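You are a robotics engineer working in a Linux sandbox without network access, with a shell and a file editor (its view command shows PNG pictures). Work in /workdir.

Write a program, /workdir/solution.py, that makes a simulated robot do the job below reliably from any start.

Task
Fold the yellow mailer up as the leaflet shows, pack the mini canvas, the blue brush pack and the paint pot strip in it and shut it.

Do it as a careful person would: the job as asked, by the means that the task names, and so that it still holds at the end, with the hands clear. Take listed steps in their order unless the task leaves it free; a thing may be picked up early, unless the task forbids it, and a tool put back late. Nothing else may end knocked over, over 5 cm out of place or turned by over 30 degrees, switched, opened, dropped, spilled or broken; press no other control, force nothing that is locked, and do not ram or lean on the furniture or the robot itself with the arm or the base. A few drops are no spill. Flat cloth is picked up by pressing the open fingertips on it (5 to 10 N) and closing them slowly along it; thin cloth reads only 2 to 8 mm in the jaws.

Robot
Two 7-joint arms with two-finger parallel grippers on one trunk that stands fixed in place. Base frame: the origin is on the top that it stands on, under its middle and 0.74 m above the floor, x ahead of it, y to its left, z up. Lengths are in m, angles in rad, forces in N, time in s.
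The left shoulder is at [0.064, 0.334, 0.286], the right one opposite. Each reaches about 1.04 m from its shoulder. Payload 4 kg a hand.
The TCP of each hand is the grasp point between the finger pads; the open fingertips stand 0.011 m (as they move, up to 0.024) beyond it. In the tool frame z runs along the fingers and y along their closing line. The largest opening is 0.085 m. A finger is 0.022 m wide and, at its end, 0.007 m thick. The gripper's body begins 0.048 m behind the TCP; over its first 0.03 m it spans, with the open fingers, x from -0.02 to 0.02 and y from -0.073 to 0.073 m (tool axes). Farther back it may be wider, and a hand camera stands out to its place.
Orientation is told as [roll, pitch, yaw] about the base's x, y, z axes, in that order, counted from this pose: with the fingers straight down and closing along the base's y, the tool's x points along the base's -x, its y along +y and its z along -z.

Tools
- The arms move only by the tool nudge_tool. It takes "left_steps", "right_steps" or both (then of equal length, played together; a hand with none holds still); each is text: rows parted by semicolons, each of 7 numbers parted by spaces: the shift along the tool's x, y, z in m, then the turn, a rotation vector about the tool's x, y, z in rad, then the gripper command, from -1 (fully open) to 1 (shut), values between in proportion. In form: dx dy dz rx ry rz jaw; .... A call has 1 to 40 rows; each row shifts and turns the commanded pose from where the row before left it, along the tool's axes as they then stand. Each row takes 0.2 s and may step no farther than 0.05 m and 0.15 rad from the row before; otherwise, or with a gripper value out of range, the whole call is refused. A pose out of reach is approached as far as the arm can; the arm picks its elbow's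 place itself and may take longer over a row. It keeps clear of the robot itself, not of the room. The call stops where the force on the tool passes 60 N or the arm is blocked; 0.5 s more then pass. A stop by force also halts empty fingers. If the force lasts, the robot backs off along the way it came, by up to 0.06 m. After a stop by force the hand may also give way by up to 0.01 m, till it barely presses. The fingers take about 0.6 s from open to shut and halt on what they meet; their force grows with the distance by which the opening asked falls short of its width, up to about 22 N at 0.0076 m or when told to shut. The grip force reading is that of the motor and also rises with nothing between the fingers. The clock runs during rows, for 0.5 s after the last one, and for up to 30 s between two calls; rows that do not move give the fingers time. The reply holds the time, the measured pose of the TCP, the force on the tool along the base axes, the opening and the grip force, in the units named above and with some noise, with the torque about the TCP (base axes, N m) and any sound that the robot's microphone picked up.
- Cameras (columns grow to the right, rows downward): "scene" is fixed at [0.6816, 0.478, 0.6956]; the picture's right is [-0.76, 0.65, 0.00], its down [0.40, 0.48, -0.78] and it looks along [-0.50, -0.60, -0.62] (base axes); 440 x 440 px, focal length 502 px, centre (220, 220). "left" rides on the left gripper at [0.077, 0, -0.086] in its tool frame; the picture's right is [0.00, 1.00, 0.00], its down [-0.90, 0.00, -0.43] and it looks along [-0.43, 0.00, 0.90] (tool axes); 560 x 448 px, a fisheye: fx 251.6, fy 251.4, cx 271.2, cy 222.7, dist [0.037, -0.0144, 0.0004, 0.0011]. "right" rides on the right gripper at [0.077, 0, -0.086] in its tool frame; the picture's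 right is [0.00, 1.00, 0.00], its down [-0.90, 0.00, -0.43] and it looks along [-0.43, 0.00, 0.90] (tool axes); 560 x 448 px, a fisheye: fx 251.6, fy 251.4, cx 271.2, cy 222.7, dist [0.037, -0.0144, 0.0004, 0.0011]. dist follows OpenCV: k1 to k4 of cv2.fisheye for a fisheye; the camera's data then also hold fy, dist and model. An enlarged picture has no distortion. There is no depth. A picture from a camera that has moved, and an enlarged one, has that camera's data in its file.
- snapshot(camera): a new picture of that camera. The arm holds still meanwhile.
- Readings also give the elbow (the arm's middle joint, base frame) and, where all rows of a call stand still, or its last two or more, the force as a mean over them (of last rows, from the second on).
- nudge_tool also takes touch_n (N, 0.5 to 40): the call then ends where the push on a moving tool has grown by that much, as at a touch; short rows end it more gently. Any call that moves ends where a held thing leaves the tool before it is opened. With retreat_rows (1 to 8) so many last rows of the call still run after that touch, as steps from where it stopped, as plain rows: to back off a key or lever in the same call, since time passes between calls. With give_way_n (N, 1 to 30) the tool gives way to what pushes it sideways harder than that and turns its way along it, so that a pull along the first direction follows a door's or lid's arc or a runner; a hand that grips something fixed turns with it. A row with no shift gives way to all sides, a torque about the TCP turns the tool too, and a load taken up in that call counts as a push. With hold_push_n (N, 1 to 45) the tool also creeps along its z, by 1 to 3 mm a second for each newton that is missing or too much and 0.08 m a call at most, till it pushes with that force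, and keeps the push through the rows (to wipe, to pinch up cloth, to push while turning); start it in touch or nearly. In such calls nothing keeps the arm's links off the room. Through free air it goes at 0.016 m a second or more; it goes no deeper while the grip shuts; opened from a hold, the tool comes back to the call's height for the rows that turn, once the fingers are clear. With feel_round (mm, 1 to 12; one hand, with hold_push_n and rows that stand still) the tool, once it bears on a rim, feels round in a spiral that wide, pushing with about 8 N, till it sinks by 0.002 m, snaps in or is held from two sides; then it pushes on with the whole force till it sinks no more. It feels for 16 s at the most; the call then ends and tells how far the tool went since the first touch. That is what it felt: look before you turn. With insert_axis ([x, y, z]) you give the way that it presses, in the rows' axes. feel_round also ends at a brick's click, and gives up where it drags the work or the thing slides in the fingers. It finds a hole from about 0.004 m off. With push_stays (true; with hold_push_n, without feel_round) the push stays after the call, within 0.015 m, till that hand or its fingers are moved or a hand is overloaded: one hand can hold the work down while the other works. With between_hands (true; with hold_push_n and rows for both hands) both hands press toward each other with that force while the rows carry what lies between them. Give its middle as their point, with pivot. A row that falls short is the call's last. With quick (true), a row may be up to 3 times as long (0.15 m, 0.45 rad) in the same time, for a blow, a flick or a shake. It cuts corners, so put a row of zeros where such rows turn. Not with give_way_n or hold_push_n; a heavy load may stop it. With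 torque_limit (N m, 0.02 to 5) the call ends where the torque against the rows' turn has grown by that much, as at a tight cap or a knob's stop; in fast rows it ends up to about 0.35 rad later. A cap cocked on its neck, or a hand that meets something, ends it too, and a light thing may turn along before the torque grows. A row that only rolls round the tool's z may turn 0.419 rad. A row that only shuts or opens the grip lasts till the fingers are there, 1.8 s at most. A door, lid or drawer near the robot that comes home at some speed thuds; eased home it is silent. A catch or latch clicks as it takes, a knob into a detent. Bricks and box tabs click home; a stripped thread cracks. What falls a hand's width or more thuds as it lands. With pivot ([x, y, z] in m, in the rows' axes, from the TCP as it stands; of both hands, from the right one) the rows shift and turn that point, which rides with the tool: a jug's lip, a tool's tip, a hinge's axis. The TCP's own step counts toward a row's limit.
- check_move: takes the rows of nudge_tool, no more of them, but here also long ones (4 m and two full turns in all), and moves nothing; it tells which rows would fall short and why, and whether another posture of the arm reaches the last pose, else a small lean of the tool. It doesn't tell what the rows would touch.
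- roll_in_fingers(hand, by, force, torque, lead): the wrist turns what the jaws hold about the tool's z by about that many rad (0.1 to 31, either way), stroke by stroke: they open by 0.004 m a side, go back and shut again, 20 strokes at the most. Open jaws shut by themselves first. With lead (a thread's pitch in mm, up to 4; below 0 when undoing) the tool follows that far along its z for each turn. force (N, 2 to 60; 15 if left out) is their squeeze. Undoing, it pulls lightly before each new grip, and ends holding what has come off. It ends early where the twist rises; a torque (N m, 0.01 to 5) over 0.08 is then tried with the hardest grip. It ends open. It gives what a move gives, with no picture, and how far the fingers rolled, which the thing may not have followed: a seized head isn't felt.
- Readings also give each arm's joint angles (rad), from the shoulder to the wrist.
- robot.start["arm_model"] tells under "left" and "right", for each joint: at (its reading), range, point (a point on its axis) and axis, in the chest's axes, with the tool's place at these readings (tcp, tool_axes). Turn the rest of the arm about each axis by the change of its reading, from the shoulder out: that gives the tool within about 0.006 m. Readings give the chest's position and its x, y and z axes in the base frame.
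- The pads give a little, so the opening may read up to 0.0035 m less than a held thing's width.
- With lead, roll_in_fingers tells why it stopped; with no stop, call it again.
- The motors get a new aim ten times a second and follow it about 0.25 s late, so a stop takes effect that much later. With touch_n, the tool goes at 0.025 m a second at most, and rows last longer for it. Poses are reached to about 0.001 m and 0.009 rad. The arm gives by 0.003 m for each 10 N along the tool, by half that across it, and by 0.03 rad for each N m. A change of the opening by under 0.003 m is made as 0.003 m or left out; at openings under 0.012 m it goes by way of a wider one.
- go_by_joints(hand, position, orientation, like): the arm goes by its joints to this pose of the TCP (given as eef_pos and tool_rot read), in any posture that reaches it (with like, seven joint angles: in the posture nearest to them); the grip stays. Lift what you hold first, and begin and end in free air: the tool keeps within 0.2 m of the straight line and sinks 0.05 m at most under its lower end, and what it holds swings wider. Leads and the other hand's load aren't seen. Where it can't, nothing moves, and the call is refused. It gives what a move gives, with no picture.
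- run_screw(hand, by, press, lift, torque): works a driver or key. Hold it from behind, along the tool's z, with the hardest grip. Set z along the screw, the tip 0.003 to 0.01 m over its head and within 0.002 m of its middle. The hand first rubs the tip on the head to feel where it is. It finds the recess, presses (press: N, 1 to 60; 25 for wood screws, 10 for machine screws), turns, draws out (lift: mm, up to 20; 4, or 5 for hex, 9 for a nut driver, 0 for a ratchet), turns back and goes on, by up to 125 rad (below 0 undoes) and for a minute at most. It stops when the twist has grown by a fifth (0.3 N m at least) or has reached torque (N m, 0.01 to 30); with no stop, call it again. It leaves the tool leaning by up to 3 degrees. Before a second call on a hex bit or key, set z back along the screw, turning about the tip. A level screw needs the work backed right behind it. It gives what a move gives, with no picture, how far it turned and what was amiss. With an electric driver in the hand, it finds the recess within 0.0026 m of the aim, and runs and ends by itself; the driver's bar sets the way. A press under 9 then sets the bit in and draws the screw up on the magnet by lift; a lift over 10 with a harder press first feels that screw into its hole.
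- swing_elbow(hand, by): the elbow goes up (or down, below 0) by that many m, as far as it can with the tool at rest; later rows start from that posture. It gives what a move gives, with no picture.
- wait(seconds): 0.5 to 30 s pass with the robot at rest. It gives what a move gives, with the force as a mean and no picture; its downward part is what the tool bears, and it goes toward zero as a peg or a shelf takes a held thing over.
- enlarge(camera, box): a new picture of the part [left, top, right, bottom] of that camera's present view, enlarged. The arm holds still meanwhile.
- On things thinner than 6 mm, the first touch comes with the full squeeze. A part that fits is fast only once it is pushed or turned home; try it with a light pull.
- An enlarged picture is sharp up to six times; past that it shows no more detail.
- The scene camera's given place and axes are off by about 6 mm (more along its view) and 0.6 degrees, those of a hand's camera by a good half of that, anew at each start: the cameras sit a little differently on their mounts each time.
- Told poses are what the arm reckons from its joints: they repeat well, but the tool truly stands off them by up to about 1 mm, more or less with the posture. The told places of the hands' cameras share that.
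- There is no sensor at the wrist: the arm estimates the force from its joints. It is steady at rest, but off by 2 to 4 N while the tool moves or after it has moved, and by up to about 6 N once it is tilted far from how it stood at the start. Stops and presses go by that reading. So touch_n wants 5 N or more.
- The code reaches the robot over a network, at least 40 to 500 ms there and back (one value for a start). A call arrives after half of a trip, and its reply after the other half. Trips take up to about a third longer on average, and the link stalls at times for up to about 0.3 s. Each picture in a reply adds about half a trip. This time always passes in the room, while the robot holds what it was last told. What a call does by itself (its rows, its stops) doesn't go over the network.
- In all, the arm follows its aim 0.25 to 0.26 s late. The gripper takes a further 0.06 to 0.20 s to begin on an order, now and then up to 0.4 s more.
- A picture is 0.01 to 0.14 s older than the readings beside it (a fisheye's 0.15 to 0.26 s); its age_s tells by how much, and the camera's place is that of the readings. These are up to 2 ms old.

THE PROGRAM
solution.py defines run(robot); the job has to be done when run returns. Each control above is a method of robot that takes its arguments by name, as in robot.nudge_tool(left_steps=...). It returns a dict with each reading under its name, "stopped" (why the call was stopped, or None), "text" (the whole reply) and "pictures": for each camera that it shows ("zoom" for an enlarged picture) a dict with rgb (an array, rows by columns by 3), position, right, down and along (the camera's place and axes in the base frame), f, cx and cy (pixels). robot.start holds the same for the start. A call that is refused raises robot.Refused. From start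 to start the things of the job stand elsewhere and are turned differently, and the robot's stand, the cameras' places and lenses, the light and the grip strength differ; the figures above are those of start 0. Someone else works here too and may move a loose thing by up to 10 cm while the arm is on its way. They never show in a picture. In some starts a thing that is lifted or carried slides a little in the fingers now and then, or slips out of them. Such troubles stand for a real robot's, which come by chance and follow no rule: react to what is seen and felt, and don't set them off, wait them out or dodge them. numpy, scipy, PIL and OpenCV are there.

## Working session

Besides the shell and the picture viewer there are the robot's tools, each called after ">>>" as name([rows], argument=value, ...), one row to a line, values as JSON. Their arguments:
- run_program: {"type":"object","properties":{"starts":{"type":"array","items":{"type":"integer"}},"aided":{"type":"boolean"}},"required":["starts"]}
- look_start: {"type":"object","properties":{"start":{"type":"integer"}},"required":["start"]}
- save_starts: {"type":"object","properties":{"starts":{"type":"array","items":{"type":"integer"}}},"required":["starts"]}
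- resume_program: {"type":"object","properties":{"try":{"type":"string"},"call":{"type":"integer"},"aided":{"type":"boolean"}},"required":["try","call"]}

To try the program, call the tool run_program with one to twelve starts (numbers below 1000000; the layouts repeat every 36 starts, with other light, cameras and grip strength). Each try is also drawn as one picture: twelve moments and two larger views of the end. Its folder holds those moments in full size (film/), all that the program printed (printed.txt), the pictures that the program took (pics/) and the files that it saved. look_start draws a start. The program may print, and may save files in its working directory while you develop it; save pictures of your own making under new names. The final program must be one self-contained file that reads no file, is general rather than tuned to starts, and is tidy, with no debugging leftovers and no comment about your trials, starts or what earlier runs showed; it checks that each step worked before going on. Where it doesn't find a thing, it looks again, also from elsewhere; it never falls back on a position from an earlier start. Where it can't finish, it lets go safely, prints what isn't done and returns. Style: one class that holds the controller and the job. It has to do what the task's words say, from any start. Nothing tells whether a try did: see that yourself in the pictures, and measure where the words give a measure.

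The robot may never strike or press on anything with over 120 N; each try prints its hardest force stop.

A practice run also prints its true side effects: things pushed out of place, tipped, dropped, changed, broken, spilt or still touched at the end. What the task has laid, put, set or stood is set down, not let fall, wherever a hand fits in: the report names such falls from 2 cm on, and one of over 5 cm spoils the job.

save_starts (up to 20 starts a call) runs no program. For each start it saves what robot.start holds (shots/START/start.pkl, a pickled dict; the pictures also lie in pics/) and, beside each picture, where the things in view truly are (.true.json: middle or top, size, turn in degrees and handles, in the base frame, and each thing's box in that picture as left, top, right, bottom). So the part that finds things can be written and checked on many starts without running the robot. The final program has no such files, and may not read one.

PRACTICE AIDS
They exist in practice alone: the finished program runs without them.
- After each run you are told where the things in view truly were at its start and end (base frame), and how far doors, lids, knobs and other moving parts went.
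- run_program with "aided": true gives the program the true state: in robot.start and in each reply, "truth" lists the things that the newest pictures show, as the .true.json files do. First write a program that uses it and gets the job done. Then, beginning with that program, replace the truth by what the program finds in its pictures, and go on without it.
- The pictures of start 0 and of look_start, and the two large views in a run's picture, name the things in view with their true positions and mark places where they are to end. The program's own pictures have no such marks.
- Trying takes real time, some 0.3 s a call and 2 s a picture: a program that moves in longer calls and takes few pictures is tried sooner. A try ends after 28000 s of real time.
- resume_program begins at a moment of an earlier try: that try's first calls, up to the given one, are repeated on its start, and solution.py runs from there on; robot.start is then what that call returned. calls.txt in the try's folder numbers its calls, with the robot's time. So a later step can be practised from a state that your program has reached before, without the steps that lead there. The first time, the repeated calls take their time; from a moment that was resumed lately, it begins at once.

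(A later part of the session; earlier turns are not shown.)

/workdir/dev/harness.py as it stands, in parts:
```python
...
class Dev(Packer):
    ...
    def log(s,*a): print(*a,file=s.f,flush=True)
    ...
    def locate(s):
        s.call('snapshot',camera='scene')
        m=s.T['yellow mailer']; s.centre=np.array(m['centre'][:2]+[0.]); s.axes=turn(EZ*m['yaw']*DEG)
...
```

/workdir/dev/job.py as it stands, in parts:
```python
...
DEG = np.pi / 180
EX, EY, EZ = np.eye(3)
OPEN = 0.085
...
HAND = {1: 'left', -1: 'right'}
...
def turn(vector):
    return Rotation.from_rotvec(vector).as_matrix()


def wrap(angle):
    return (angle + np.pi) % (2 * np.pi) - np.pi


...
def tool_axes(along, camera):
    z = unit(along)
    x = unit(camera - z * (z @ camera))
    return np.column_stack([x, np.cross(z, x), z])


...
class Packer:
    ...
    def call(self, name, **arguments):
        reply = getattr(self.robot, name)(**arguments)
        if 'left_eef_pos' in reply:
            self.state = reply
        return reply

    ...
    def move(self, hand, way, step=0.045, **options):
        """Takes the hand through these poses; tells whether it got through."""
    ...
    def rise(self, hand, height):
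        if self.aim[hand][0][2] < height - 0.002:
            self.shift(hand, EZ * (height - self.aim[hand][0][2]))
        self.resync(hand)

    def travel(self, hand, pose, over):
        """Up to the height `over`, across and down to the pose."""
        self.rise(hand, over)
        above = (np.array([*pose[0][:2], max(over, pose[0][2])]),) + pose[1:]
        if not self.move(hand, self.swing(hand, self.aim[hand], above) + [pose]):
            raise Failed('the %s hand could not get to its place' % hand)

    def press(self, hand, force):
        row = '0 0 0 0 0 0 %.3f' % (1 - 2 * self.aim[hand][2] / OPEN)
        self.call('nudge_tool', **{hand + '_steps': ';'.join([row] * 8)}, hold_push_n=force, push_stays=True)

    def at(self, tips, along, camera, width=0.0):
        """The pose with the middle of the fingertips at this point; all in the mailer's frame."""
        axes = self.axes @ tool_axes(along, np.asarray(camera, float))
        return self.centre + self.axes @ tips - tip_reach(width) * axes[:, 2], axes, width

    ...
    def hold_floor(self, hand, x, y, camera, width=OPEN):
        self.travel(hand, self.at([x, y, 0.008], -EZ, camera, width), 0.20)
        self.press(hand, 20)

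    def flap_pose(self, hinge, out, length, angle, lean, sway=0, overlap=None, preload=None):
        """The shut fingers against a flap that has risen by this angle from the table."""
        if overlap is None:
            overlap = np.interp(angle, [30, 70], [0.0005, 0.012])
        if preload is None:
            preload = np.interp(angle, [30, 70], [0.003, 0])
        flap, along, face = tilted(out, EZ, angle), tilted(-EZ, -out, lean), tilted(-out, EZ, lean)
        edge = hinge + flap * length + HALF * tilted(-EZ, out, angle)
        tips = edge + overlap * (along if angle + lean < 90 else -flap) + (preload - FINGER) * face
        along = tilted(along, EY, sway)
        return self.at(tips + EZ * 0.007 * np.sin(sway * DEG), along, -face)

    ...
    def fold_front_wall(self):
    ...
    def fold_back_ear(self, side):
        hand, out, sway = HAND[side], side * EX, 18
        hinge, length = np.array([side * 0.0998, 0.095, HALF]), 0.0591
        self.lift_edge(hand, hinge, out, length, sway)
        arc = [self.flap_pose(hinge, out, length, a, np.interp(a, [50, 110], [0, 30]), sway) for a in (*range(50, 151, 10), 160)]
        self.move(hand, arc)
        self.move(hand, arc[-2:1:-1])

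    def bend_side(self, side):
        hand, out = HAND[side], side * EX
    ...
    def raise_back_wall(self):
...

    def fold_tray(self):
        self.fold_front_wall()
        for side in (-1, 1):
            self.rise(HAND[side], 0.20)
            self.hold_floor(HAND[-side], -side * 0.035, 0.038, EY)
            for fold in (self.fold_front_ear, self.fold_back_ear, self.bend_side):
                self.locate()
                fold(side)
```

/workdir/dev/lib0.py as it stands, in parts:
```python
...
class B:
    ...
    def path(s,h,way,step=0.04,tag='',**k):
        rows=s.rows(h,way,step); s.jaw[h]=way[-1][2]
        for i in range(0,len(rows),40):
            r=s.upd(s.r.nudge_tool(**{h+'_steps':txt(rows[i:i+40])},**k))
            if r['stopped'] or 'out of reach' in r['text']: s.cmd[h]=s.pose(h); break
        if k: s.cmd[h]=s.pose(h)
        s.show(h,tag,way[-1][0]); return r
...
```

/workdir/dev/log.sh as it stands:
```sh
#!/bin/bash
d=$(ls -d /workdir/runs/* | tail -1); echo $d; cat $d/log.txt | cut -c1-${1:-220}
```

>>> run_program(starts=[19], aided=true)

```text
start 19: the program crashed; ended at 132 s after 64 calls; force stops 0; side effects: none; picture: runs/019_start19/film.png
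truly, at the start (base frame, m): yellow mailer middle [0.353, -0.167, 0.002], turned 97.0 degrees; mini canvas middle [0.088, 0.072, 0.008], turned -94.0 degrees; yellow mailer inside top [0.349, -0.168, 0.003], turned 97.0 degrees; blue brush pack middle [0.246, -0.636, 0.008], turned -137.0 degrees; paint pot strip middle [0.355, 0.215, 0.009], turned 149.0 degrees; yellow mailer right outer wall middle [0.336, -0.027, 0.002], turned to -0.0 degrees (shut 90.0, open 0.0); yellow mailer right front ear middle [0.437, -0.027, 0.002], turned to -0.0 degrees (shut 90.0, open 0.0); yellow mailer right wall top middle [0.331, 0.013, 0.002], turned to 0.0 degrees (shut 90.0, open 0.0); yellow mailer right inner wall middle [0.327, 0.053, 0.002], turned to 0.0 degrees (shut 90.0, open 0.0); yellow mailer front wall middle [0.454, -0.155, 0.002], turned to 0.0 degrees (shut 90.0, open 0.0); yellow mailer right back ear middle [0.238, -0.051, 0.002], turned to 0.0 degrees (shut 90.0, open 0.0); yellow mailer back wall middle [0.252, -0.179, 0.002], turned to -0.0 degrees (shut 90.0, open 0.0); yellow mailer right lid wing middle [0.138, -0.072, 0.002], turned to 0.0 degrees (shut 90.0, open 0.0); yellow mailer left front ear middle [0.468, -0.283, 0.002], turned to -0.0 degrees (shut 90.0, open 0.0); yellow mailer left outer wall middle [0.37, -0.307, 0.002], turned to -0.0 degrees (shut 90.0, open 0.0); yellow mailer lid middle [0.153, -0.191, 0.002], turned to -0.0 degrees (shut 90.0, open 0.0)
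truly, at the end (base frame, m): yellow mailer middle [0.346, -0.163, 0.002], turned 97.0 degrees; mini canvas middle [0.088, 0.072, 0.008], turned -94.0 degrees; yellow mailer inside top [0.342, -0.163, 0.003], turned 97.0 degrees; blue brush pack middle [0.246, -0.636, 0.008], turned -137.0 degrees; paint pot strip middle [0.355, 0.215, 0.009], turned 149.0 degrees; yellow mailer left inner wall middle [0.367, -0.341, 0.091], turned to 16.4 degrees (shut 90.0, open 0.0); yellow mailer left wall top middle [0.364, -0.322, 0.056], turned to 2.2 degrees (shut 90.0, open 0.0); yellow mailer back wall middle [0.245, -0.175, 0.002], turned to 0.0 degrees (shut 90.0, open 0.0); yellow mailer left back ear middle [0.258, -0.276, 0.03], turned to 85.0 degrees (shut 90.0, open 0.0); yellow mailer left outer wall middle [0.361, -0.292, 0.028], turned to 43.6 degrees (shut 90.0, open 0.0); yellow mailer right back ear middle [0.231, -0.046, 0.002], turned to 0.2 degrees (shut 90.0, open 0.0); yellow mailer right outer wall middle [0.33, -0.023, 0.002], turned to 0.1 degrees (shut 90.0, open 0.0); yellow mailer right wall top middle [0.325, 0.018, 0.002], turned to -0.1 degrees (shut 90.0, open 0.0); yellow mailer lid middle [0.146, -0.186, 0.002], turned to -0.0 degrees (shut 90.0, open 0.0); yellow mailer front wall middle [0.446, -0.151, 0.002], turned to 0.2 degrees (shut 90.0, open 0.0); yellow mailer right lid wing middle [0.132, -0.067, 0.002], turned to 0.1 degrees (shut 90.0, open 0.0)
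truly, parts that move: yellow mailer right outer wall turns from 90 (shut) to 0 (open) degrees: -0 at the start, -0 to 0.1 on the way, 0.1 at the end; yellow mailer right front ear turns from 90 (shut) to 0 (open) degrees: -0 at the start, -0 to 0.2 on the way, 0.2 at the end; yellow mailer right wall top turns from 90 (shut) to 0 (open) degrees: 0 at the start, -0.1 to 0 on the way, -0.1 at the end; yellow mailer right inner wall turns from 90 (shut) to 0 (open) degrees: 0 at the start, 0 to 0 on the way, -0 at the end; yellow mailer front wall turns from 90 (shut) to 0 (open) degrees: 0 at the start, 0 to 0.5 on the way, 0.2 at the end; yellow mailer right back ear turns from 90 (shut) to 0 (open) degrees: 0 at the start, 0 to 0.2 on the way, 0.2 at the end; yellow mailer back wall turns from 90 (shut) to 0 (open) degrees: -0 at the start, -0 to -0 on the way, 0 at the end; yellow mailer right lid wing turns from 90 (shut) to 0 (open) degrees: 0 at the start, 0 to 0.1 on the way, 0.1 at the end
Traceback (most recent call last):
  File "solution.py", line 7, in run
    s.fold_tray()
    ~~~~~~~~~~~^^
  File "/workdir/dev/job.py", line 235, in fold_tray
    self.hold_floor(HAND[-side], -side * 0.035, 0.038, EY)
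    ~~~~~~~~~~~~~~~^^^^^^^^^^^^^^^^^^^^^^^^^^^^^^^^^^^^^^^
  File "/workdir/dev/job.py", line 142, in hold_floor
    self.travel(hand, self.at([x, y, 0.008], -EZ, camera, width), 0.20)
    ~~~~~~~~~~~^^^^^^^^^^^^^^^^^^^^^^^^^^^^^^^^^^^^^^^^^^^^^^^^^^^^^^^^
  File "/workdir/dev/job.py", line 128, in travel
    raise Failed('the %s hand could not get to its place' % hand)
job.Failed: the right hand could not get to its place
```

```bash
cd /workdir; dev/log.sh
```

```text
/workdir/runs/019_start19
1 1 rise<travel R tip[454 -599 290] e[0 0 1] F[0 0 0] w85.0 box(353, -167, 97, 0)
2 7 travel R tip[420 -500 276] e[0 0 1] F[2 0 0] w0.0
3 7 locate<drag0 snapshot
4 9 travel<drag0 L tip[0 -1 9] e[0 -1 1] F[2 1 1] w85.0
5 12 press<drag0 L tip[0 0 3] e[0 0 -5] F[4 2 10] w85.0
6 13 drag0 L tip[1 9 2] e[-2 -4 -6] F[0 -3 9] w85.0 box(349, -167, 96, 0)
7 14 rise<drag0 L tip[4 13 18] e[0 1 -11] F[1 0 0] w85.0 box(348, -167, 96, 0)
8 14 locate<drag0 snapshot
9 15 rise<travel L tip[3 8 29] e[0 0 0] F[2 0 0] w85.0
10 16 travel<drag0 L tip[0 0 9] e[0 0 1] F[2 1 0] w85.0
11 18 press<drag0 L tip[0 0 2] e[0 0 -6] F[5 4 10] w85.0
12 19 drag0 L tip[1 5 2] e[-2 -3 -6] F[-1 -3 8] w85.0
13 20 rise<drag0 L tip[4 9 17] e[1 1 -12] F[0 -1 -2] w85.0 box(347, -167, 96, 0)
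14 20 locate<drag0 snapshot
15 21 rise<travel L tip[3 7 29] e[-1 -1 0] F[1 -1 -2] w85.0
16 23 travel<drag0 L tip[0 0 8] e[0 0 0] F[0 -2 -1] w85.0
17 25 press<drag0 L tip[0 0 3] e[0 0 -5] F[3 0 9] w85.0
18 26 drag0 L tip[1 4 2] e[-2 -3 -6] F[-2 -5 8] w85.0
19 27 rise<drag0 L tip[3 8 17] e[1 1 -12] F[1 -2 -1] w85.0 box(346, -166, 96, 0)
20 27 locate<drag0 snapshot
21 28 rise<travel L tip[2 6 29] e[0 -1 0] F[1 -1 -2] w85.0
22 29 travel<drag0 L tip[-1 1 8] e[-1 1 0] F[0 -1 1] w85.0
23 32 press<drag0 L tip[-1 1 2] e[-1 1 -6] F[3 2 10] w85.0
24 32 drag0 L tip[-1 4 2] e[-2 -2 -6] F[-2 -2 7] w85.0
25 33 rise<drag0 L tip[2 6 17] e[0 0 -12] F[-1 0 0] w85.0
26 35 rise<travel L tip[2 6 189] e[1 1 0] F[-1 -1 1] w85.0
27 37 travel<hold_floor L tip[-1 42 8] e[-1 0 0] F[-1 0 0] w85.0
28 39 press<hold_floor L tip[-1 42 2] e[-1 0 -6] F[6 3 20] w85.0
29 39 locate<fold_front_wall snapshot
30 43 travel<lift_edge R tip[-21 -159 10] e[1 -1 2] F[1 0 0] w0.0
31 45 lift_edge<fold_front_wall R tip[-21 -150 2] e[1 -3 2] F[0 -5 0] w0.0
32 47 lift_edge<fold_front_wall R tip[-21 -132 46] e[1 -2 1] F[2 -2 0] w0.0 box(346, -167, 96, 0)
33 50 fold_front_wall<fold_tray R tip[-21 -23 32] e[1 -1 1] F[2 -2 1] w0.0
34 59 fold_front_wall<fold_tray wait
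35 61 fold_front_wall<fold_tray R tip[-21 -102 59] e[1 -2 1] F[0 -1 0] w0.0
36 62 rise<fold_tray R tip[-22 -102 177] e[0 -1 2] F[2 -3 0] w0.0
37 64 rise<travel L tip[0 42 172] e[0 0 -17] F[1 0 0] w85.0
38 66 travel<hold_floor L tip[35 37 7] e[0 -1 -1] F[1 0 -2] w85.0
39 68 press<hold_floor L tip[34 37 2] e[-1 -1 -6] F[5 2 20] w85.0
40 68 locate<fold_tray snapshot
41 75 travel<fold_front_ear R tip[-144 -135 42] e[0 1 1] F[0 -1 0] w84.9
42 77 fold_front_ear<fold_tray R tip[-89 -65 42] e[0 1 0] F[0 0 0] w84.9
43 79 fold_front_ear<fold_tray R tip[-66 -63 42] e[1 0 0] F[0 -1 1] w12.1
44 81 fold_front_ear<fold_tray wait
45 82 fold_front_ear<fold_tray R tip[-66 -26 43] e[0 0 1] F[0 -1 1] w85.0
46 82 locate<fold_tray snapshot
47 84 rise<travel R tip[-66 -26 190] e[0 0 2] F[0 -1 0] w85.0
48 86 travel<lift_edge R tip[-177 95 9] e[0 0 -1] F[0 -2 1] w0.0
49 88 lift_edge<fold_back_ear R tip[-171 95 1] e[-4 0 -1] F[-11 -2 3] w0.0
50 91 lift_edge<fold_back_ear R tip[-157 95 38] e[-3 0 1] F[-10 0 6] w0.0 lbe=38
51 94 fold_back_ear<fold_tray R tip[-65 95 16] e[1 0 0] F[0 -2 2] w0.0 lbe=167
52 96 fold_back_ear<fold_tray R tip[-129 95 44] e[1 0 -1] F[2 -1 0] w0.0 lbe=85
53 96 locate<fold_tray snapshot
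54 98 rise<travel R tip[-130 95 176] e[1 0 -1] F[1 -2 -1] w0.0
55 100 travel<lift_edge R tip[-278 1 7] e[-1 1 -1] F[0 -2 0] w0.0
56 102 lift_edge<bend_side R tip[-268 0 0] e[-2 0 0] F[-7 -1 2] w0.0
57 104 lift_edge<bend_side R tip[-254 0 47] e[-4 0 1] F[-8 0 2] w0.0 liw=23 lwt=15
58 108 bend_side<fold_tray R tip[-112 1 54] e[0 1 0] F[-2 0 -1] w0.0 lwt=2 low=86 liw=16 box(346, -163, 97, 0)
59 111 bend_side<fold_tray wait
60 113 bend_side<fold_tray R tip[-220 1 59] e[0 1 -1] F[1 -2 -2] w0.0 low=44
61 115 rise<fold_tray L tip[35 38 172] e[-1 0 -17] F[1 0 -1] w85.0
62 116 rise<travel R tip[-221 0 179] e[-1 1 0] F[0 0 0] w0.0
63 124 travel<hold_floor R tip[-80 -20 189] e[-47 -58 181] F[1 -2 0] w85.0
64 132 travel<hold_floor R tip[-41 28 190] e[-7 -10 182] F[-16 -23 1] w84.9 ['right hand out of reach, approached as far as the arm can: row 22 (row 22: the arm would meet the other arm; short by 0.003 m and 0.07 rad)']
```

```bash
cd /workdir; cat > solution.py <<'E'
import sys; sys.path.insert(0,'/workdir/dev')
from harness import *
def run(robot):
    s=Dev(robot)
    def test(pt,cam,w,d,a,n,step=0.006,hp=False):
        s.locate(); s.log('TEST',pt,w,d,a,n,step,hp)
        s.travel('left',s.at(pt+[0.008],-EZ,cam,w),0.05); s.press('left',n)
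        p,R,w=s.aim['left']; k=max(2,int(max(np.linalg.norm(d)/step,abs(a)*DEG*0.046/step*2)))
        o={'hold_push_n':n} if hp else {}
        s.move('left',[(p+np.array(d)*i/k,turn(EZ*a*DEG*i/k)@R,w) for i in range(1,k+1)],**o); s.rise('left',0.05)
    test([0,0],EY,OPEN,[-0.05,0,0],0,15)
    test([0,0],EY,OPEN,[0,0.05,0],0,15,hp=True)
    test([0,0],EY,0.0,[0,-0.05,0],0,10,0.02)
    test([0,0],EY,OPEN,[0.03,0,0],0,5,0.02)
    test([0.182,-0.052],EY,OPEN,[0,0,0],-15,15)
    test([0.10,0.055],EY,OPEN,[0,0,0],15,15)
    test([0.10,-0.10],EY,OPEN,[0,0,0],-15,15)
E
```

```text
(no output)
```

>>> run_program(starts=[19], aided=true)

```text
start 19: the program ran to its end; ended at 53 s after 41 calls; force stops 0; side effects: none; picture: runs/020_start19/film.png
truly, at the start (base frame, m): yellow mailer middle [0.353, -0.167, 0.002], turned 97.0 degrees; mini canvas middle [0.088, 0.072, 0.008], turned -94.0 degrees; yellow mailer inside top [0.349, -0.168, 0.003], turned 97.0 degrees; blue brush pack middle [0.246, -0.636, 0.008], turned -137.0 degrees; paint pot strip middle [0.355, 0.215, 0.009], turned 149.0 degrees; yellow mailer right outer wall middle [0.336, -0.027, 0.002], turned to -0.0 degrees (shut 90.0, open 0.0); yellow mailer right front ear middle [0.437, -0.027, 0.002], turned to -0.0 degrees (shut 90.0, open 0.0); yellow mailer right wall top middle [0.331, 0.013, 0.002], turned to 0.0 degrees (shut 90.0, open 0.0); yellow mailer right inner wall middle [0.327, 0.053, 0.002], turned to 0.0 degrees (shut 90.0, open 0.0); yellow mailer front wall middle [0.454, -0.155, 0.002], turned to 0.0 degrees (shut 90.0, open 0.0); yellow mailer right back ear middle [0.238, -0.051, 0.002], turned to 0.0 degrees (shut 90.0, open 0.0); yellow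 mailer back wall middle [0.252, -0.179, 0.002], turned to -0.0 degrees (shut 90.0, open 0.0); yellow mailer right lid wing middle [0.138, -0.072, 0.002], turned to 0.0 degrees (shut 90.0, open 0.0); yellow mailer left front ear middle [0.468, -0.283, 0.002], turned to -0.0 degrees (shut 90.0, open 0.0); yellow mailer left outer wall middle [0.37, -0.307, 0.002], turned to -0.0 degrees (shut 90.0, open 0.0); yellow mailer lid middle [0.153, -0.191, 0.002], turned to -0.0 degrees (shut 90.0, open 0.0)
truly, at the end (base frame, m): yellow mailer middle [0.328, -0.165, 0.002], turned 97.0 degrees; mini canvas middle [0.088, 0.072, 0.008], turned -94.0 degrees; yellow mailer inside top [0.324, -0.166, 0.003], turned 97.0 degrees; blue brush pack middle [0.246, -0.636, 0.008], turned -137.0 degrees; paint pot strip middle [0.355, 0.215, 0.009], turned 149.0 degrees; yellow mailer right front ear middle [0.413, -0.026, 0.002], turned to 0.0 degrees (shut 90.0, open 0.0); yellow mailer front wall middle [0.428, -0.153, 0.002], turned to 0.0 degrees (shut 90.0, open 0.0); yellow mailer right outer wall middle [0.312, -0.025, 0.002], turned to 0.0 degrees (shut 90.0, open 0.0); yellow mailer right wall top middle [0.307, 0.016, 0.002], turned to 0.1 degrees (shut 90.0, open 0.0); yellow mailer right inner wall middle [0.302, 0.056, 0.002], turned to 0.0 degrees (shut 90.0, open 0.0); yellow mailer right back ear middle [0.214, -0.049, 0.002], turned to 0.0 degrees (shut 90.0, open 0.0); yellow mailer back wall middle [0.227, -0.177, 0.002], turned to -0.0 degrees (shut 90.0, open 0.0); yellow mailer left front ear middle [0.442, -0.282, 0.002], turned to 0.0 degrees (shut 90.0, open 0.0); yellow mailer left outer wall middle [0.344, -0.305, 0.002], turned to 0.0 degrees (shut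 90.0, open 0.0); yellow mailer left wall top middle [0.349, -0.346, 0.002], turned to -0.0 degrees (shut 90.0, open 0.0); yellow mailer left back ear middle [0.243, -0.305, 0.002], turned to 0.0 degrees (shut 90.0, open 0.0)
truly, parts that move: yellow mailer right outer wall turns from 90 (shut) to 0 (open) degrees: -0 at the start, -0 to 0.1 on the way, 0 at the end; yellow mailer right front ear turns from 90 (shut) to 0 (open) degrees: -0 at the start, -0.1 to 0.1 on the way, 0 at the end; yellow mailer right wall top turns from 90 (shut) to 0 (open) degrees: 0 at the start, 0 to 0.1 on the way, 0.1 at the end; yellow mailer right inner wall turns from 90 (shut) to 0 (open) degrees: 0 at the start, 0 to 0 on the way, 0 at the end; yellow mailer front wall turns from 90 (shut) to 0 (open) degrees: 0 at the start, 0 to 0.1 on the way, 0 at the end; yellow mailer right back ear turns from 90 (shut) to 0 (open) degrees: 0 at the start, 0 to 0.3 on the way, 0 at the end; yellow mailer back wall turns from 90 (shut) to 0 (open) degrees: -0 at the start, -0 to -0 on the way, -0 at the end; yellow mailer right lid wing turns from 90 (shut) to 0 (open) degrees: 0 at the start, 0 to 0.2 on the way, 0.2 at the end
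```

```bash
cd /workdir; dev/log.sh | grep -v -e snapshot -e 'travel'
```

```text
/workdir/runs/020_start19
TEST [0, 0] 0.085 [-0.05, 0, 0] 0 15 0.006 False
3 4 press<test L tip[0 0 3] e[0 0 -5] F[6 2 15] w85.0
4 7 test L tip[3 45 1] e[-2 -5 -7] F[2 -5 11] w85.0 box(313, -172, 97, 0)
5 8 rise<test L tip[7 49 24] e[1 0 -15] F[2 1 0] w85.0 box(312, -171, 97, 0)
TEST [0, 0] 0.085 [0, 0.05, 0] 0 15 0.006 True
9 12 press<test L tip[-1 0 2] e[-1 0 -6] F[5 2 16] w85.0 box(312, -172, 97, 0)
10 15 test L tip[41 -6 1] e[-8 0 -7] F[-5 2 16] w85.0 box(314, -150, 98, 0)
11 16 rise<test L tip[49 -7 22] e[0 -1 -17] F[2 1 1] w85.0 box(314, -149, 98, 0)
TEST [0, 0] 0.0 [0, -0.05, 0] 0 10 0.02 False
15 20 press<test L tip[0 -1 3] e[0 0 -5] F[3 1 9] w0.0 box(314, -150, 98, 0)
16 21 test L tip[-48 5 3] e[1 -2 -5] F[5 -1 16] w0.0 box(315, -169, 97, 0)
17 22 rise<test L tip[-50 7 16] e[0 0 -10] F[1 0 1] w0.0
TEST [0, 0] 0.085 [0.03, 0, 0] 0 5 0.02 False
21 27 press<test L tip[-1 0 3] e[-1 0 -5] F[0 0 5] w85.0
22 28 test L tip[-4 -30 3] e[0 0 -5] F[1 2 3] w85.0 box(330, -169, 96, 0)
23 29 rise<test L tip[-3 -30 31] e[0 0 -8] F[0 0 1] w84.9
TEST [0.182, -0.052] 0.085 [0, 0, 0] -15 15 0.006 False
27 35 press<test L tip[182 -52 2] e[-1 0 -6] F[4 2 15] w85.0
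28 37 test L tip[180 -54 1] e[-2 -2 -7] F[-1 0 12] w85.0 box(328, -169, 95, 0)
29 38 rise<test L tip[183 -52 25] e[1 0 -14] F[2 1 -1] w84.9 box(327, -169, 95, 0)
TEST [0.1, 0.055] 0.085 [0, 0, 0] 15 15 0.006 False
33 43 press<test L tip[99 54 2] e[-1 -1 -6] F[5 2 17] w85.0
34 44 test L tip[98 53 2] e[-2 -2 -6] F[2 -3 12] w85.0 box(330, -167, 97, 0)
35 45 rise<test L tip[100 55 26] e[0 0 -13] F[0 0 0] w84.9
TEST [0.1, -0.1] 0.085 [0, 0, 0] -15 15 0.006 False
39 51 press<test L tip[99 -100 2] e[-1 0 -6] F[3 1 15] w85.0
40 52 test L tip[96 -102 2] e[-4 -2 -6] F[1 -1 12] w85.0 box(329, -166, 97, 0)
41 53 rise<test L tip[100 -100 24] e[0 0 -15] F[2 0 0] w84.9 box(328, -165, 97, 0)
```

```bash
cd /workdir; python3 - <<'E'
import re
s=open('dev/job.py').read()
s=s.replace("np.interp(angle, [30, 70], [0.0005, 0.012])","np.interp(angle, [25, 70], [0.003, 0.012])")
s=s.replace("preload = np.interp(angle, [30, 70], [0.003, 0])","preload = np.interp(angle, [20, 60], [0.003, 0])")
s=s.replace("""        self.move(hand, arc)
        self.move(hand, arc[-2:1:-1])
""","""        self.move(hand, arc)
        self.call('wait', seconds=1)
        self.move(hand, arc[-2:1:-1])
""")
a=s.index("    def fold_tray")
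s=s[:a]+'''    def withdraw(self, hand, over=0.20):
        """Takes the hand up and away to its own side."""
        self.rise(hand, over)
        side = 1 if hand == 'left' else -1
        _, axes, width = self.aim[hand]
        x = axes[:, 0] * [1, 1, 0]
        self.travel(hand, (np.array([0.38, self.centre[1] + side * 0.3, over]), tool_axes(-EZ, x), width), over)

    def carry(self, x, y, yaw):
        """Slides the mailer to this place by its raised front wall."""
        self.travel('right', self.at([0, -0.065, 0.035], -EZ, -EX, 0.04), 0.20)
        self.move('right', [self.at([0, -0.064, 0.035], -EZ, -EX)] * 4)
        start, angle = self.centre, np.arctan2(self.axes[1, 0], self.axes[0, 0])
        way = []
        for share in np.linspace(0, 1, 6)[1:]:
            self.centre = start + share * (np.array([x, y, 0]) - start)
            self.axes = turn(EZ * (angle + share * wrap(yaw - angle)))
            way.append(self.at([0, -0.064, 0.035], -EZ, -EX))
        self.move('right', way, step=0.02)
        self.move('right', [self.at([0, -0.064, 0.035], -EZ, -EX, 0.04)] * 2)

    def fold_tray(self):
        self.fold_front_wall()
        self.withdraw('right')
        self.withdraw('left')
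        self.locate()
        self.carry(0.34, -0.165, np.pi / 2)
        for side in (-1, 1):
            self.withdraw(HAND[side])
            self.hold_floor(HAND[-side], -side * 0.035, 0.038, -EY)
            for fold in (self.fold_front_ear, self.fold_back_ear, self.bend_side):
                self.locate()
                fold(side)
            self.withdraw(HAND[side])
        self.hold_floor('right', -0.025, -0.008, -EY, 0.055)
        self.locate()
'''
open('dev/job.py','w').write(s)
E
cat > solution.py <<'E'
import sys; sys.path.insert(0,'/workdir/dev')
from harness import *
def run(robot):
    s=Dev(robot)
    s.travel('right',(np.array([0.42,-0.5,0.3]),tool_axes(-EZ,EX),0),0.3)
    s.locate()
    s.fold_tray()
    s.raise_back_wall()
    s.call('snapshot',camera='scene')
E
```

```text
(no output)
```

>>> run_program(starts=[19], aided=true)

```text
start 19: the program ran to its end; ended at 197 s after 87 calls; force stops 0; side effects: kit box is still touched; kit box right back ear is still touched; picture: runs/021_start19/film.png
truly, at the start (base frame, m): yellow mailer middle [0.353, -0.167, 0.002], turned 97.0 degrees; mini canvas middle [0.088, 0.072, 0.008], turned -94.0 degrees; yellow mailer inside top [0.349, -0.168, 0.003], turned 97.0 degrees; blue brush pack middle [0.246, -0.636, 0.008], turned -137.0 degrees; paint pot strip middle [0.355, 0.215, 0.009], turned 149.0 degrees; yellow mailer right outer wall middle [0.336, -0.027, 0.002], turned to -0.0 degrees (shut 90.0, open 0.0); yellow mailer right front ear middle [0.437, -0.027, 0.002], turned to -0.0 degrees (shut 90.0, open 0.0); yellow mailer right wall top middle [0.331, 0.013, 0.002], turned to 0.0 degrees (shut 90.0, open 0.0); yellow mailer right inner wall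 middle [0.327, 0.053, 0.002], turned to 0.0 degrees (shut 90.0, open 0.0); yellow mailer front wall middle [0.454, -0.155, 0.002], turned to 0.0 degrees (shut 90.0, open 0.0); yellow mailer right back ear middle [0.238, -0.051, 0.002], turned to 0.0 degrees (shut 90.0, open 0.0); yellow mailer back wall middle [0.252, -0.179, 0.002], turned to -0.0 degrees (shut 90.0, open 0.0); yellow mailer right lid wing middle [0.138, -0.072, 0.002], turned to 0.0 degrees (shut 90.0, open 0.0); yellow mailer left front ear middle [0.468, -0.283, 0.002], turned to -0.0 degrees (shut 90.0, open 0.0); yellow mailer left outer wall middle [0.37, -0.307, 0.002], turned to -0.0 degrees (shut 90.0, open 0.0); yellow mailer lid middle [0.153, -0.191, 0.002], turned to -0.0 degrees (shut 90.0, open 0.0)
truly, at the end (base frame, m): yellow mailer middle [0.344, -0.176, 0.002], turned 82.0 degrees; mini canvas middle [0.088, 0.072, 0.008], turned -94.0 degrees; yellow mailer inside top [0.34, -0.176, 0.003], turned 82.0 degrees; blue brush pack middle [0.246, -0.636, 0.008], turned -137.0 degrees; paint pot strip middle [0.355, 0.215, 0.009], turned 149.0 degrees; yellow mailer right back ear middle [0.291, -0.066, 0.048], turned to 86.0 degrees (shut 90.0, open 0.0); yellow mailer back wall middle [0.254, -0.163, 0.029], turned to 46.2 degrees (shut 90.0, open 0.0); yellow mailer front wall middle [0.411, -0.186, 0.038], turned to 82.9 degrees (shut 90.0, open 0.0); yellow mailer right outer wall middle [0.364, -0.037, 0.002], turned to 0.1 degrees (shut 90.0, open 0.0); yellow mailer right inner wall middle [0.371, 0.011, 0.043], turned to 23.1 degrees (shut 90.0, open 0.0); yellow mailer left back ear middle [0.262, -0.266, 0.048], turned to 89.7 degrees (shut 90.0, open 0.0); yellow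 mailer right lid wing middle [0.199, -0.034, 0.096], turned to 0.8 degrees (shut 90.0, open 0.0); yellow mailer right wall top middle [0.37, 0.002, 0.005], turned to 55.0 degrees (shut 90.0, open 0.0); yellow mailer left outer wall middle [0.323, -0.316, 0.002], turned to 0.5 degrees (shut 90.0, open 0.0); yellow mailer right front ear middle [0.43, -0.059, 0.037], turned to -0.0 degrees (shut 90.0, open 0.0); yellow mailer left front ear middle [0.393, -0.314, 0.037], turned to 0.0 degrees (shut 90.0, open 0.0)
truly, parts that move: yellow mailer right outer wall turns from 90 (shut) to 0 (open) degrees: -0 at the start, -0 to 2.1 on the way, 0.1 at the end; yellow mailer right front ear turns from 90 (shut) to 0 (open) degrees: -0 at the start, -14.2 to -0 on the way, -0 at the end; yellow mailer right wall top turns from 90 (shut) to 0 (open) degrees: 0 at the start, -0.1 to 101.1 on the way, 55 at the end; yellow mailer right inner wall turns from 90 (shut) to 0 (open) degrees: 0 at the start, 0 to 43.2 on the way, 23.1 at the end; yellow mailer front wall turns from 90 (shut) to 0 (open) degrees: 0 at the start, 0 to 141.9 on the way, 82.9 at the end; yellow mailer right back ear turns from 90 (shut) to 0 (open) degrees: 0 at the start, 0 to 166.3 on the way, 86 at the end; yellow mailer back wall turns from 90 (shut) to 0 (open) degrees: -0 at the start, -0 to 46.2 on the way, 46.2 at the end; yellow mailer right lid wing turns from 90 (shut) to 0 (open) degrees: 0 at the start, 0 to 0.9 on the way, 0.8 at the end
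```

```bash
cd /workdir; dev/log.sh | grep -v -e 'snapshot$' -e 'rise<.*w[0-9.]*$' -e 'travel<.*w[0-9.]*$'
```

```text
/workdir/runs/021_start19
1 1 rise<travel R tip[454 -599 290] e[-1 0 1] F[1 0 0] w85.0 box(353, -167, 97, 0)
2 7 travel R tip[421 -501 276] e[1 0 1] F[2 0 0] w0.0
5 12 press<hold_floor L tip[-1 42 2] e[-1 0 -6] F[7 3 20] w85.0 box(353, -168, 97, 0)
8 18 lift_edge<fold_front_wall R tip[-21 -150 -2] e[1 -3 1] F[-1 -7 1] w0.0
9 20 lift_edge<fold_front_wall R tip[-21 -134 44] e[1 -3 1] F[-1 -6 0] w0.0 fw=38
10 23 fold_front_wall<fold_tray R tip[-21 -24 37] e[1 -2 5] F[0 -6 11] w0.0 fw=140 lfe=-9 rfe=-9
11 32 fold_front_wall<fold_tray wait fw=142 lfe=-14 rfe=-14
12 34 fold_front_wall<fold_tray R tip[-21 -100 58] e[1 0 1] F[0 -2 1] w0.0 fw=84 lfe=-1 rfe=-1
20 53 carry<fold_tray R tip[0 -63 34] e[0 0 0] F[0 -1 -1] w2.8 fw=90 box(353, -169, 97, 0)
21 54 carry<fold_tray R tip[0 -64 35] e[0 0 0] F[0 -2 1] w2.8 box(340, -166, 90, 0)
22 55 carry<fold_tray R tip[-1 -64 35] e[0 0 0] F[1 -2 0] w40.0 fw=84
26 71 press<hold_floor L tip[34 36 2] e[-1 -2 -6] F[6 4 20] w85.0
29 76 fold_front_ear<fold_tray R tip[-89 -66 42] e[0 -1 0] F[-1 -2 2] w85.0 fw=135 box(339, -167, 89, 0)
30 78 fold_front_ear<fold_tray R tip[-66 -64 42] e[0 -1 0] F[0 0 1] w11.2 fw=110
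31 80 fold_front_ear<fold_tray wait
32 81 fold_front_ear<fold_tray R tip[-66 -29 43] e[0 -2 1] F[-1 -5 4] w84.9 fw=139 lfe=-8 rfe=-8 box(327, -172, 83, 0)
34 83 rise<travel R tip[-55 -47 188] e[0 0 0] F[0 -1 -1] w85.0 fw=84 rfe=0 lfe=0
35 86 travel<lift_edge R tip[-177 96 10] e[1 1 0] F[2 -2 1] w0.0 box(327, -173, 83, 0)
36 88 lift_edge<fold_back_ear R tip[-169 95 1] e[-2 0 2] F[-13 -1 8] w0.0 box(327, -172, 82, 0)
37 90 lift_edge<fold_back_ear R tip[-158 96 35] e[-2 0 1] F[-11 -1 6] w0.0 lbe=35 box(327, -171, 82, 0)
38 93 fold_back_ear<fold_tray R tip[-65 95 16] e[1 0 0] F[1 -2 2] w0.0 lbe=165
39 95 fold_back_ear<fold_tray wait
40 97 fold_back_ear<fold_tray R tip[-129 93 45] e[1 -1 0] F[2 -1 0] w0.0 lbe=90
42 99 rise<travel R tip[-133 92 177] e[0 0 0] F[2 -1 0] w0.0 box(328, -171, 82, 0)
44 103 lift_edge<bend_side R tip[-269 -1 0] e[-3 -1 3] F[-7 0 7] w0.0
45 106 lift_edge<bend_side R tip[-255 -1 45] e[-4 -1 1] F[-10 -1 4] w0.0 liw=22 lwt=15
46 109 bend_side<fold_tray R tip[-111 1 53] e[1 1 -1] F[-1 0 -1] w0.0 liw=74 lwt=2 box(328, -168, 83, 0)
47 112 bend_side<fold_tray wait liw=65
48 114 bend_side<fold_tray R tip[-220 -1 60] e[0 -1 0] F[2 0 0] w0.0 liw=47 lwt=0
49 115 rise<withdraw R tip[-220 1 179] e[0 1 0] F[1 0 0] w0.0 liw=49
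55 130 press<hold_floor R tip[-35 38 2] e[0 0 -6] F[0 1 20] w85.0
58 138 fold_front_ear<fold_tray L tip[88 -66 44] e[-1 0 2] F[2 0 3] w85.0 fw=135 box(328, -167, 83, 0)
59 140 fold_front_ear<fold_tray L tip[66 -63 44] e[0 0 2] F[-1 -1 0] w12.1 fw=112
60 141 fold_front_ear<fold_tray wait
61 142 fold_front_ear<fold_tray L tip[67 -29 45] e[1 -3 3] F[1 -3 2] w84.3 fw=140 rfe=-9 lfe=-9 box(320, -162, 88, 0)
63 144 rise<travel L tip[58 -40 190] e[0 0 1] F[-1 0 -1] w85.0 fw=84 lfe=0 rfe=0
65 149 lift_edge<fold_back_ear L tip[171 94 1] e[4 -1 2] F[11 -1 8] w0.0
66 151 lift_edge<fold_back_ear L tip[160 95 35] e[4 0 0] F[10 1 6] w0.0 rbe=35 box(319, -162, 88, 0)
67 154 fold_back_ear<fold_tray L tip[65 95 15] e[-1 0 0] F[5 2 1] w0.0 rbe=166
68 156 fold_back_ear<fold_tray wait
69 159 fold_back_ear<fold_tray L tip[129 95 45] e[-1 0 0] F[0 0 0] w0.0 rbe=92
73 165 lift_edge<bend_side L tip[269 1 0] e[3 0 3] F[8 1 10] w0.0
74 167 lift_edge<bend_side L tip[256 1 43] e[5 0 0] F[9 -1 6] w0.0 riw=20 rwt=15
75 171 bend_side<fold_tray L tip[111 1 54] e[-1 1 0] F[5 2 -2] w0.0 riw=43 row=2 rwt=101 box(319, -170, 88, 0)
76 174 bend_side<fold_tray wait
77 176 bend_side<fold_tray L tip[220 0 60] e[0 0 0] F[0 1 0] w0.0 riw=23 rwt=55 row=0
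80 181 rise<travel R tip[-39 33 68] e[0 0 -121] F[1 -2 -1] w84.9 STOP stopped in row 3 (right hand): the held thing left the tool; the commanded pose is now the box(319, -169, 88, 0)
82 186 press<hold_floor R tip[-25 -8 2] e[0 0 -6] F[1 2 21] w58.9
85 192 raise_back_wall L tip[100 109 27] e[0 0 -1] F[-1 1 0] w2.8 rbe=90
86 197 raise_back_wall L tip[102 37 47] e[3 5 11] F[14 14 26] w3.7 rbe=86 bw=46 box(344, -176, 82, 0)
```

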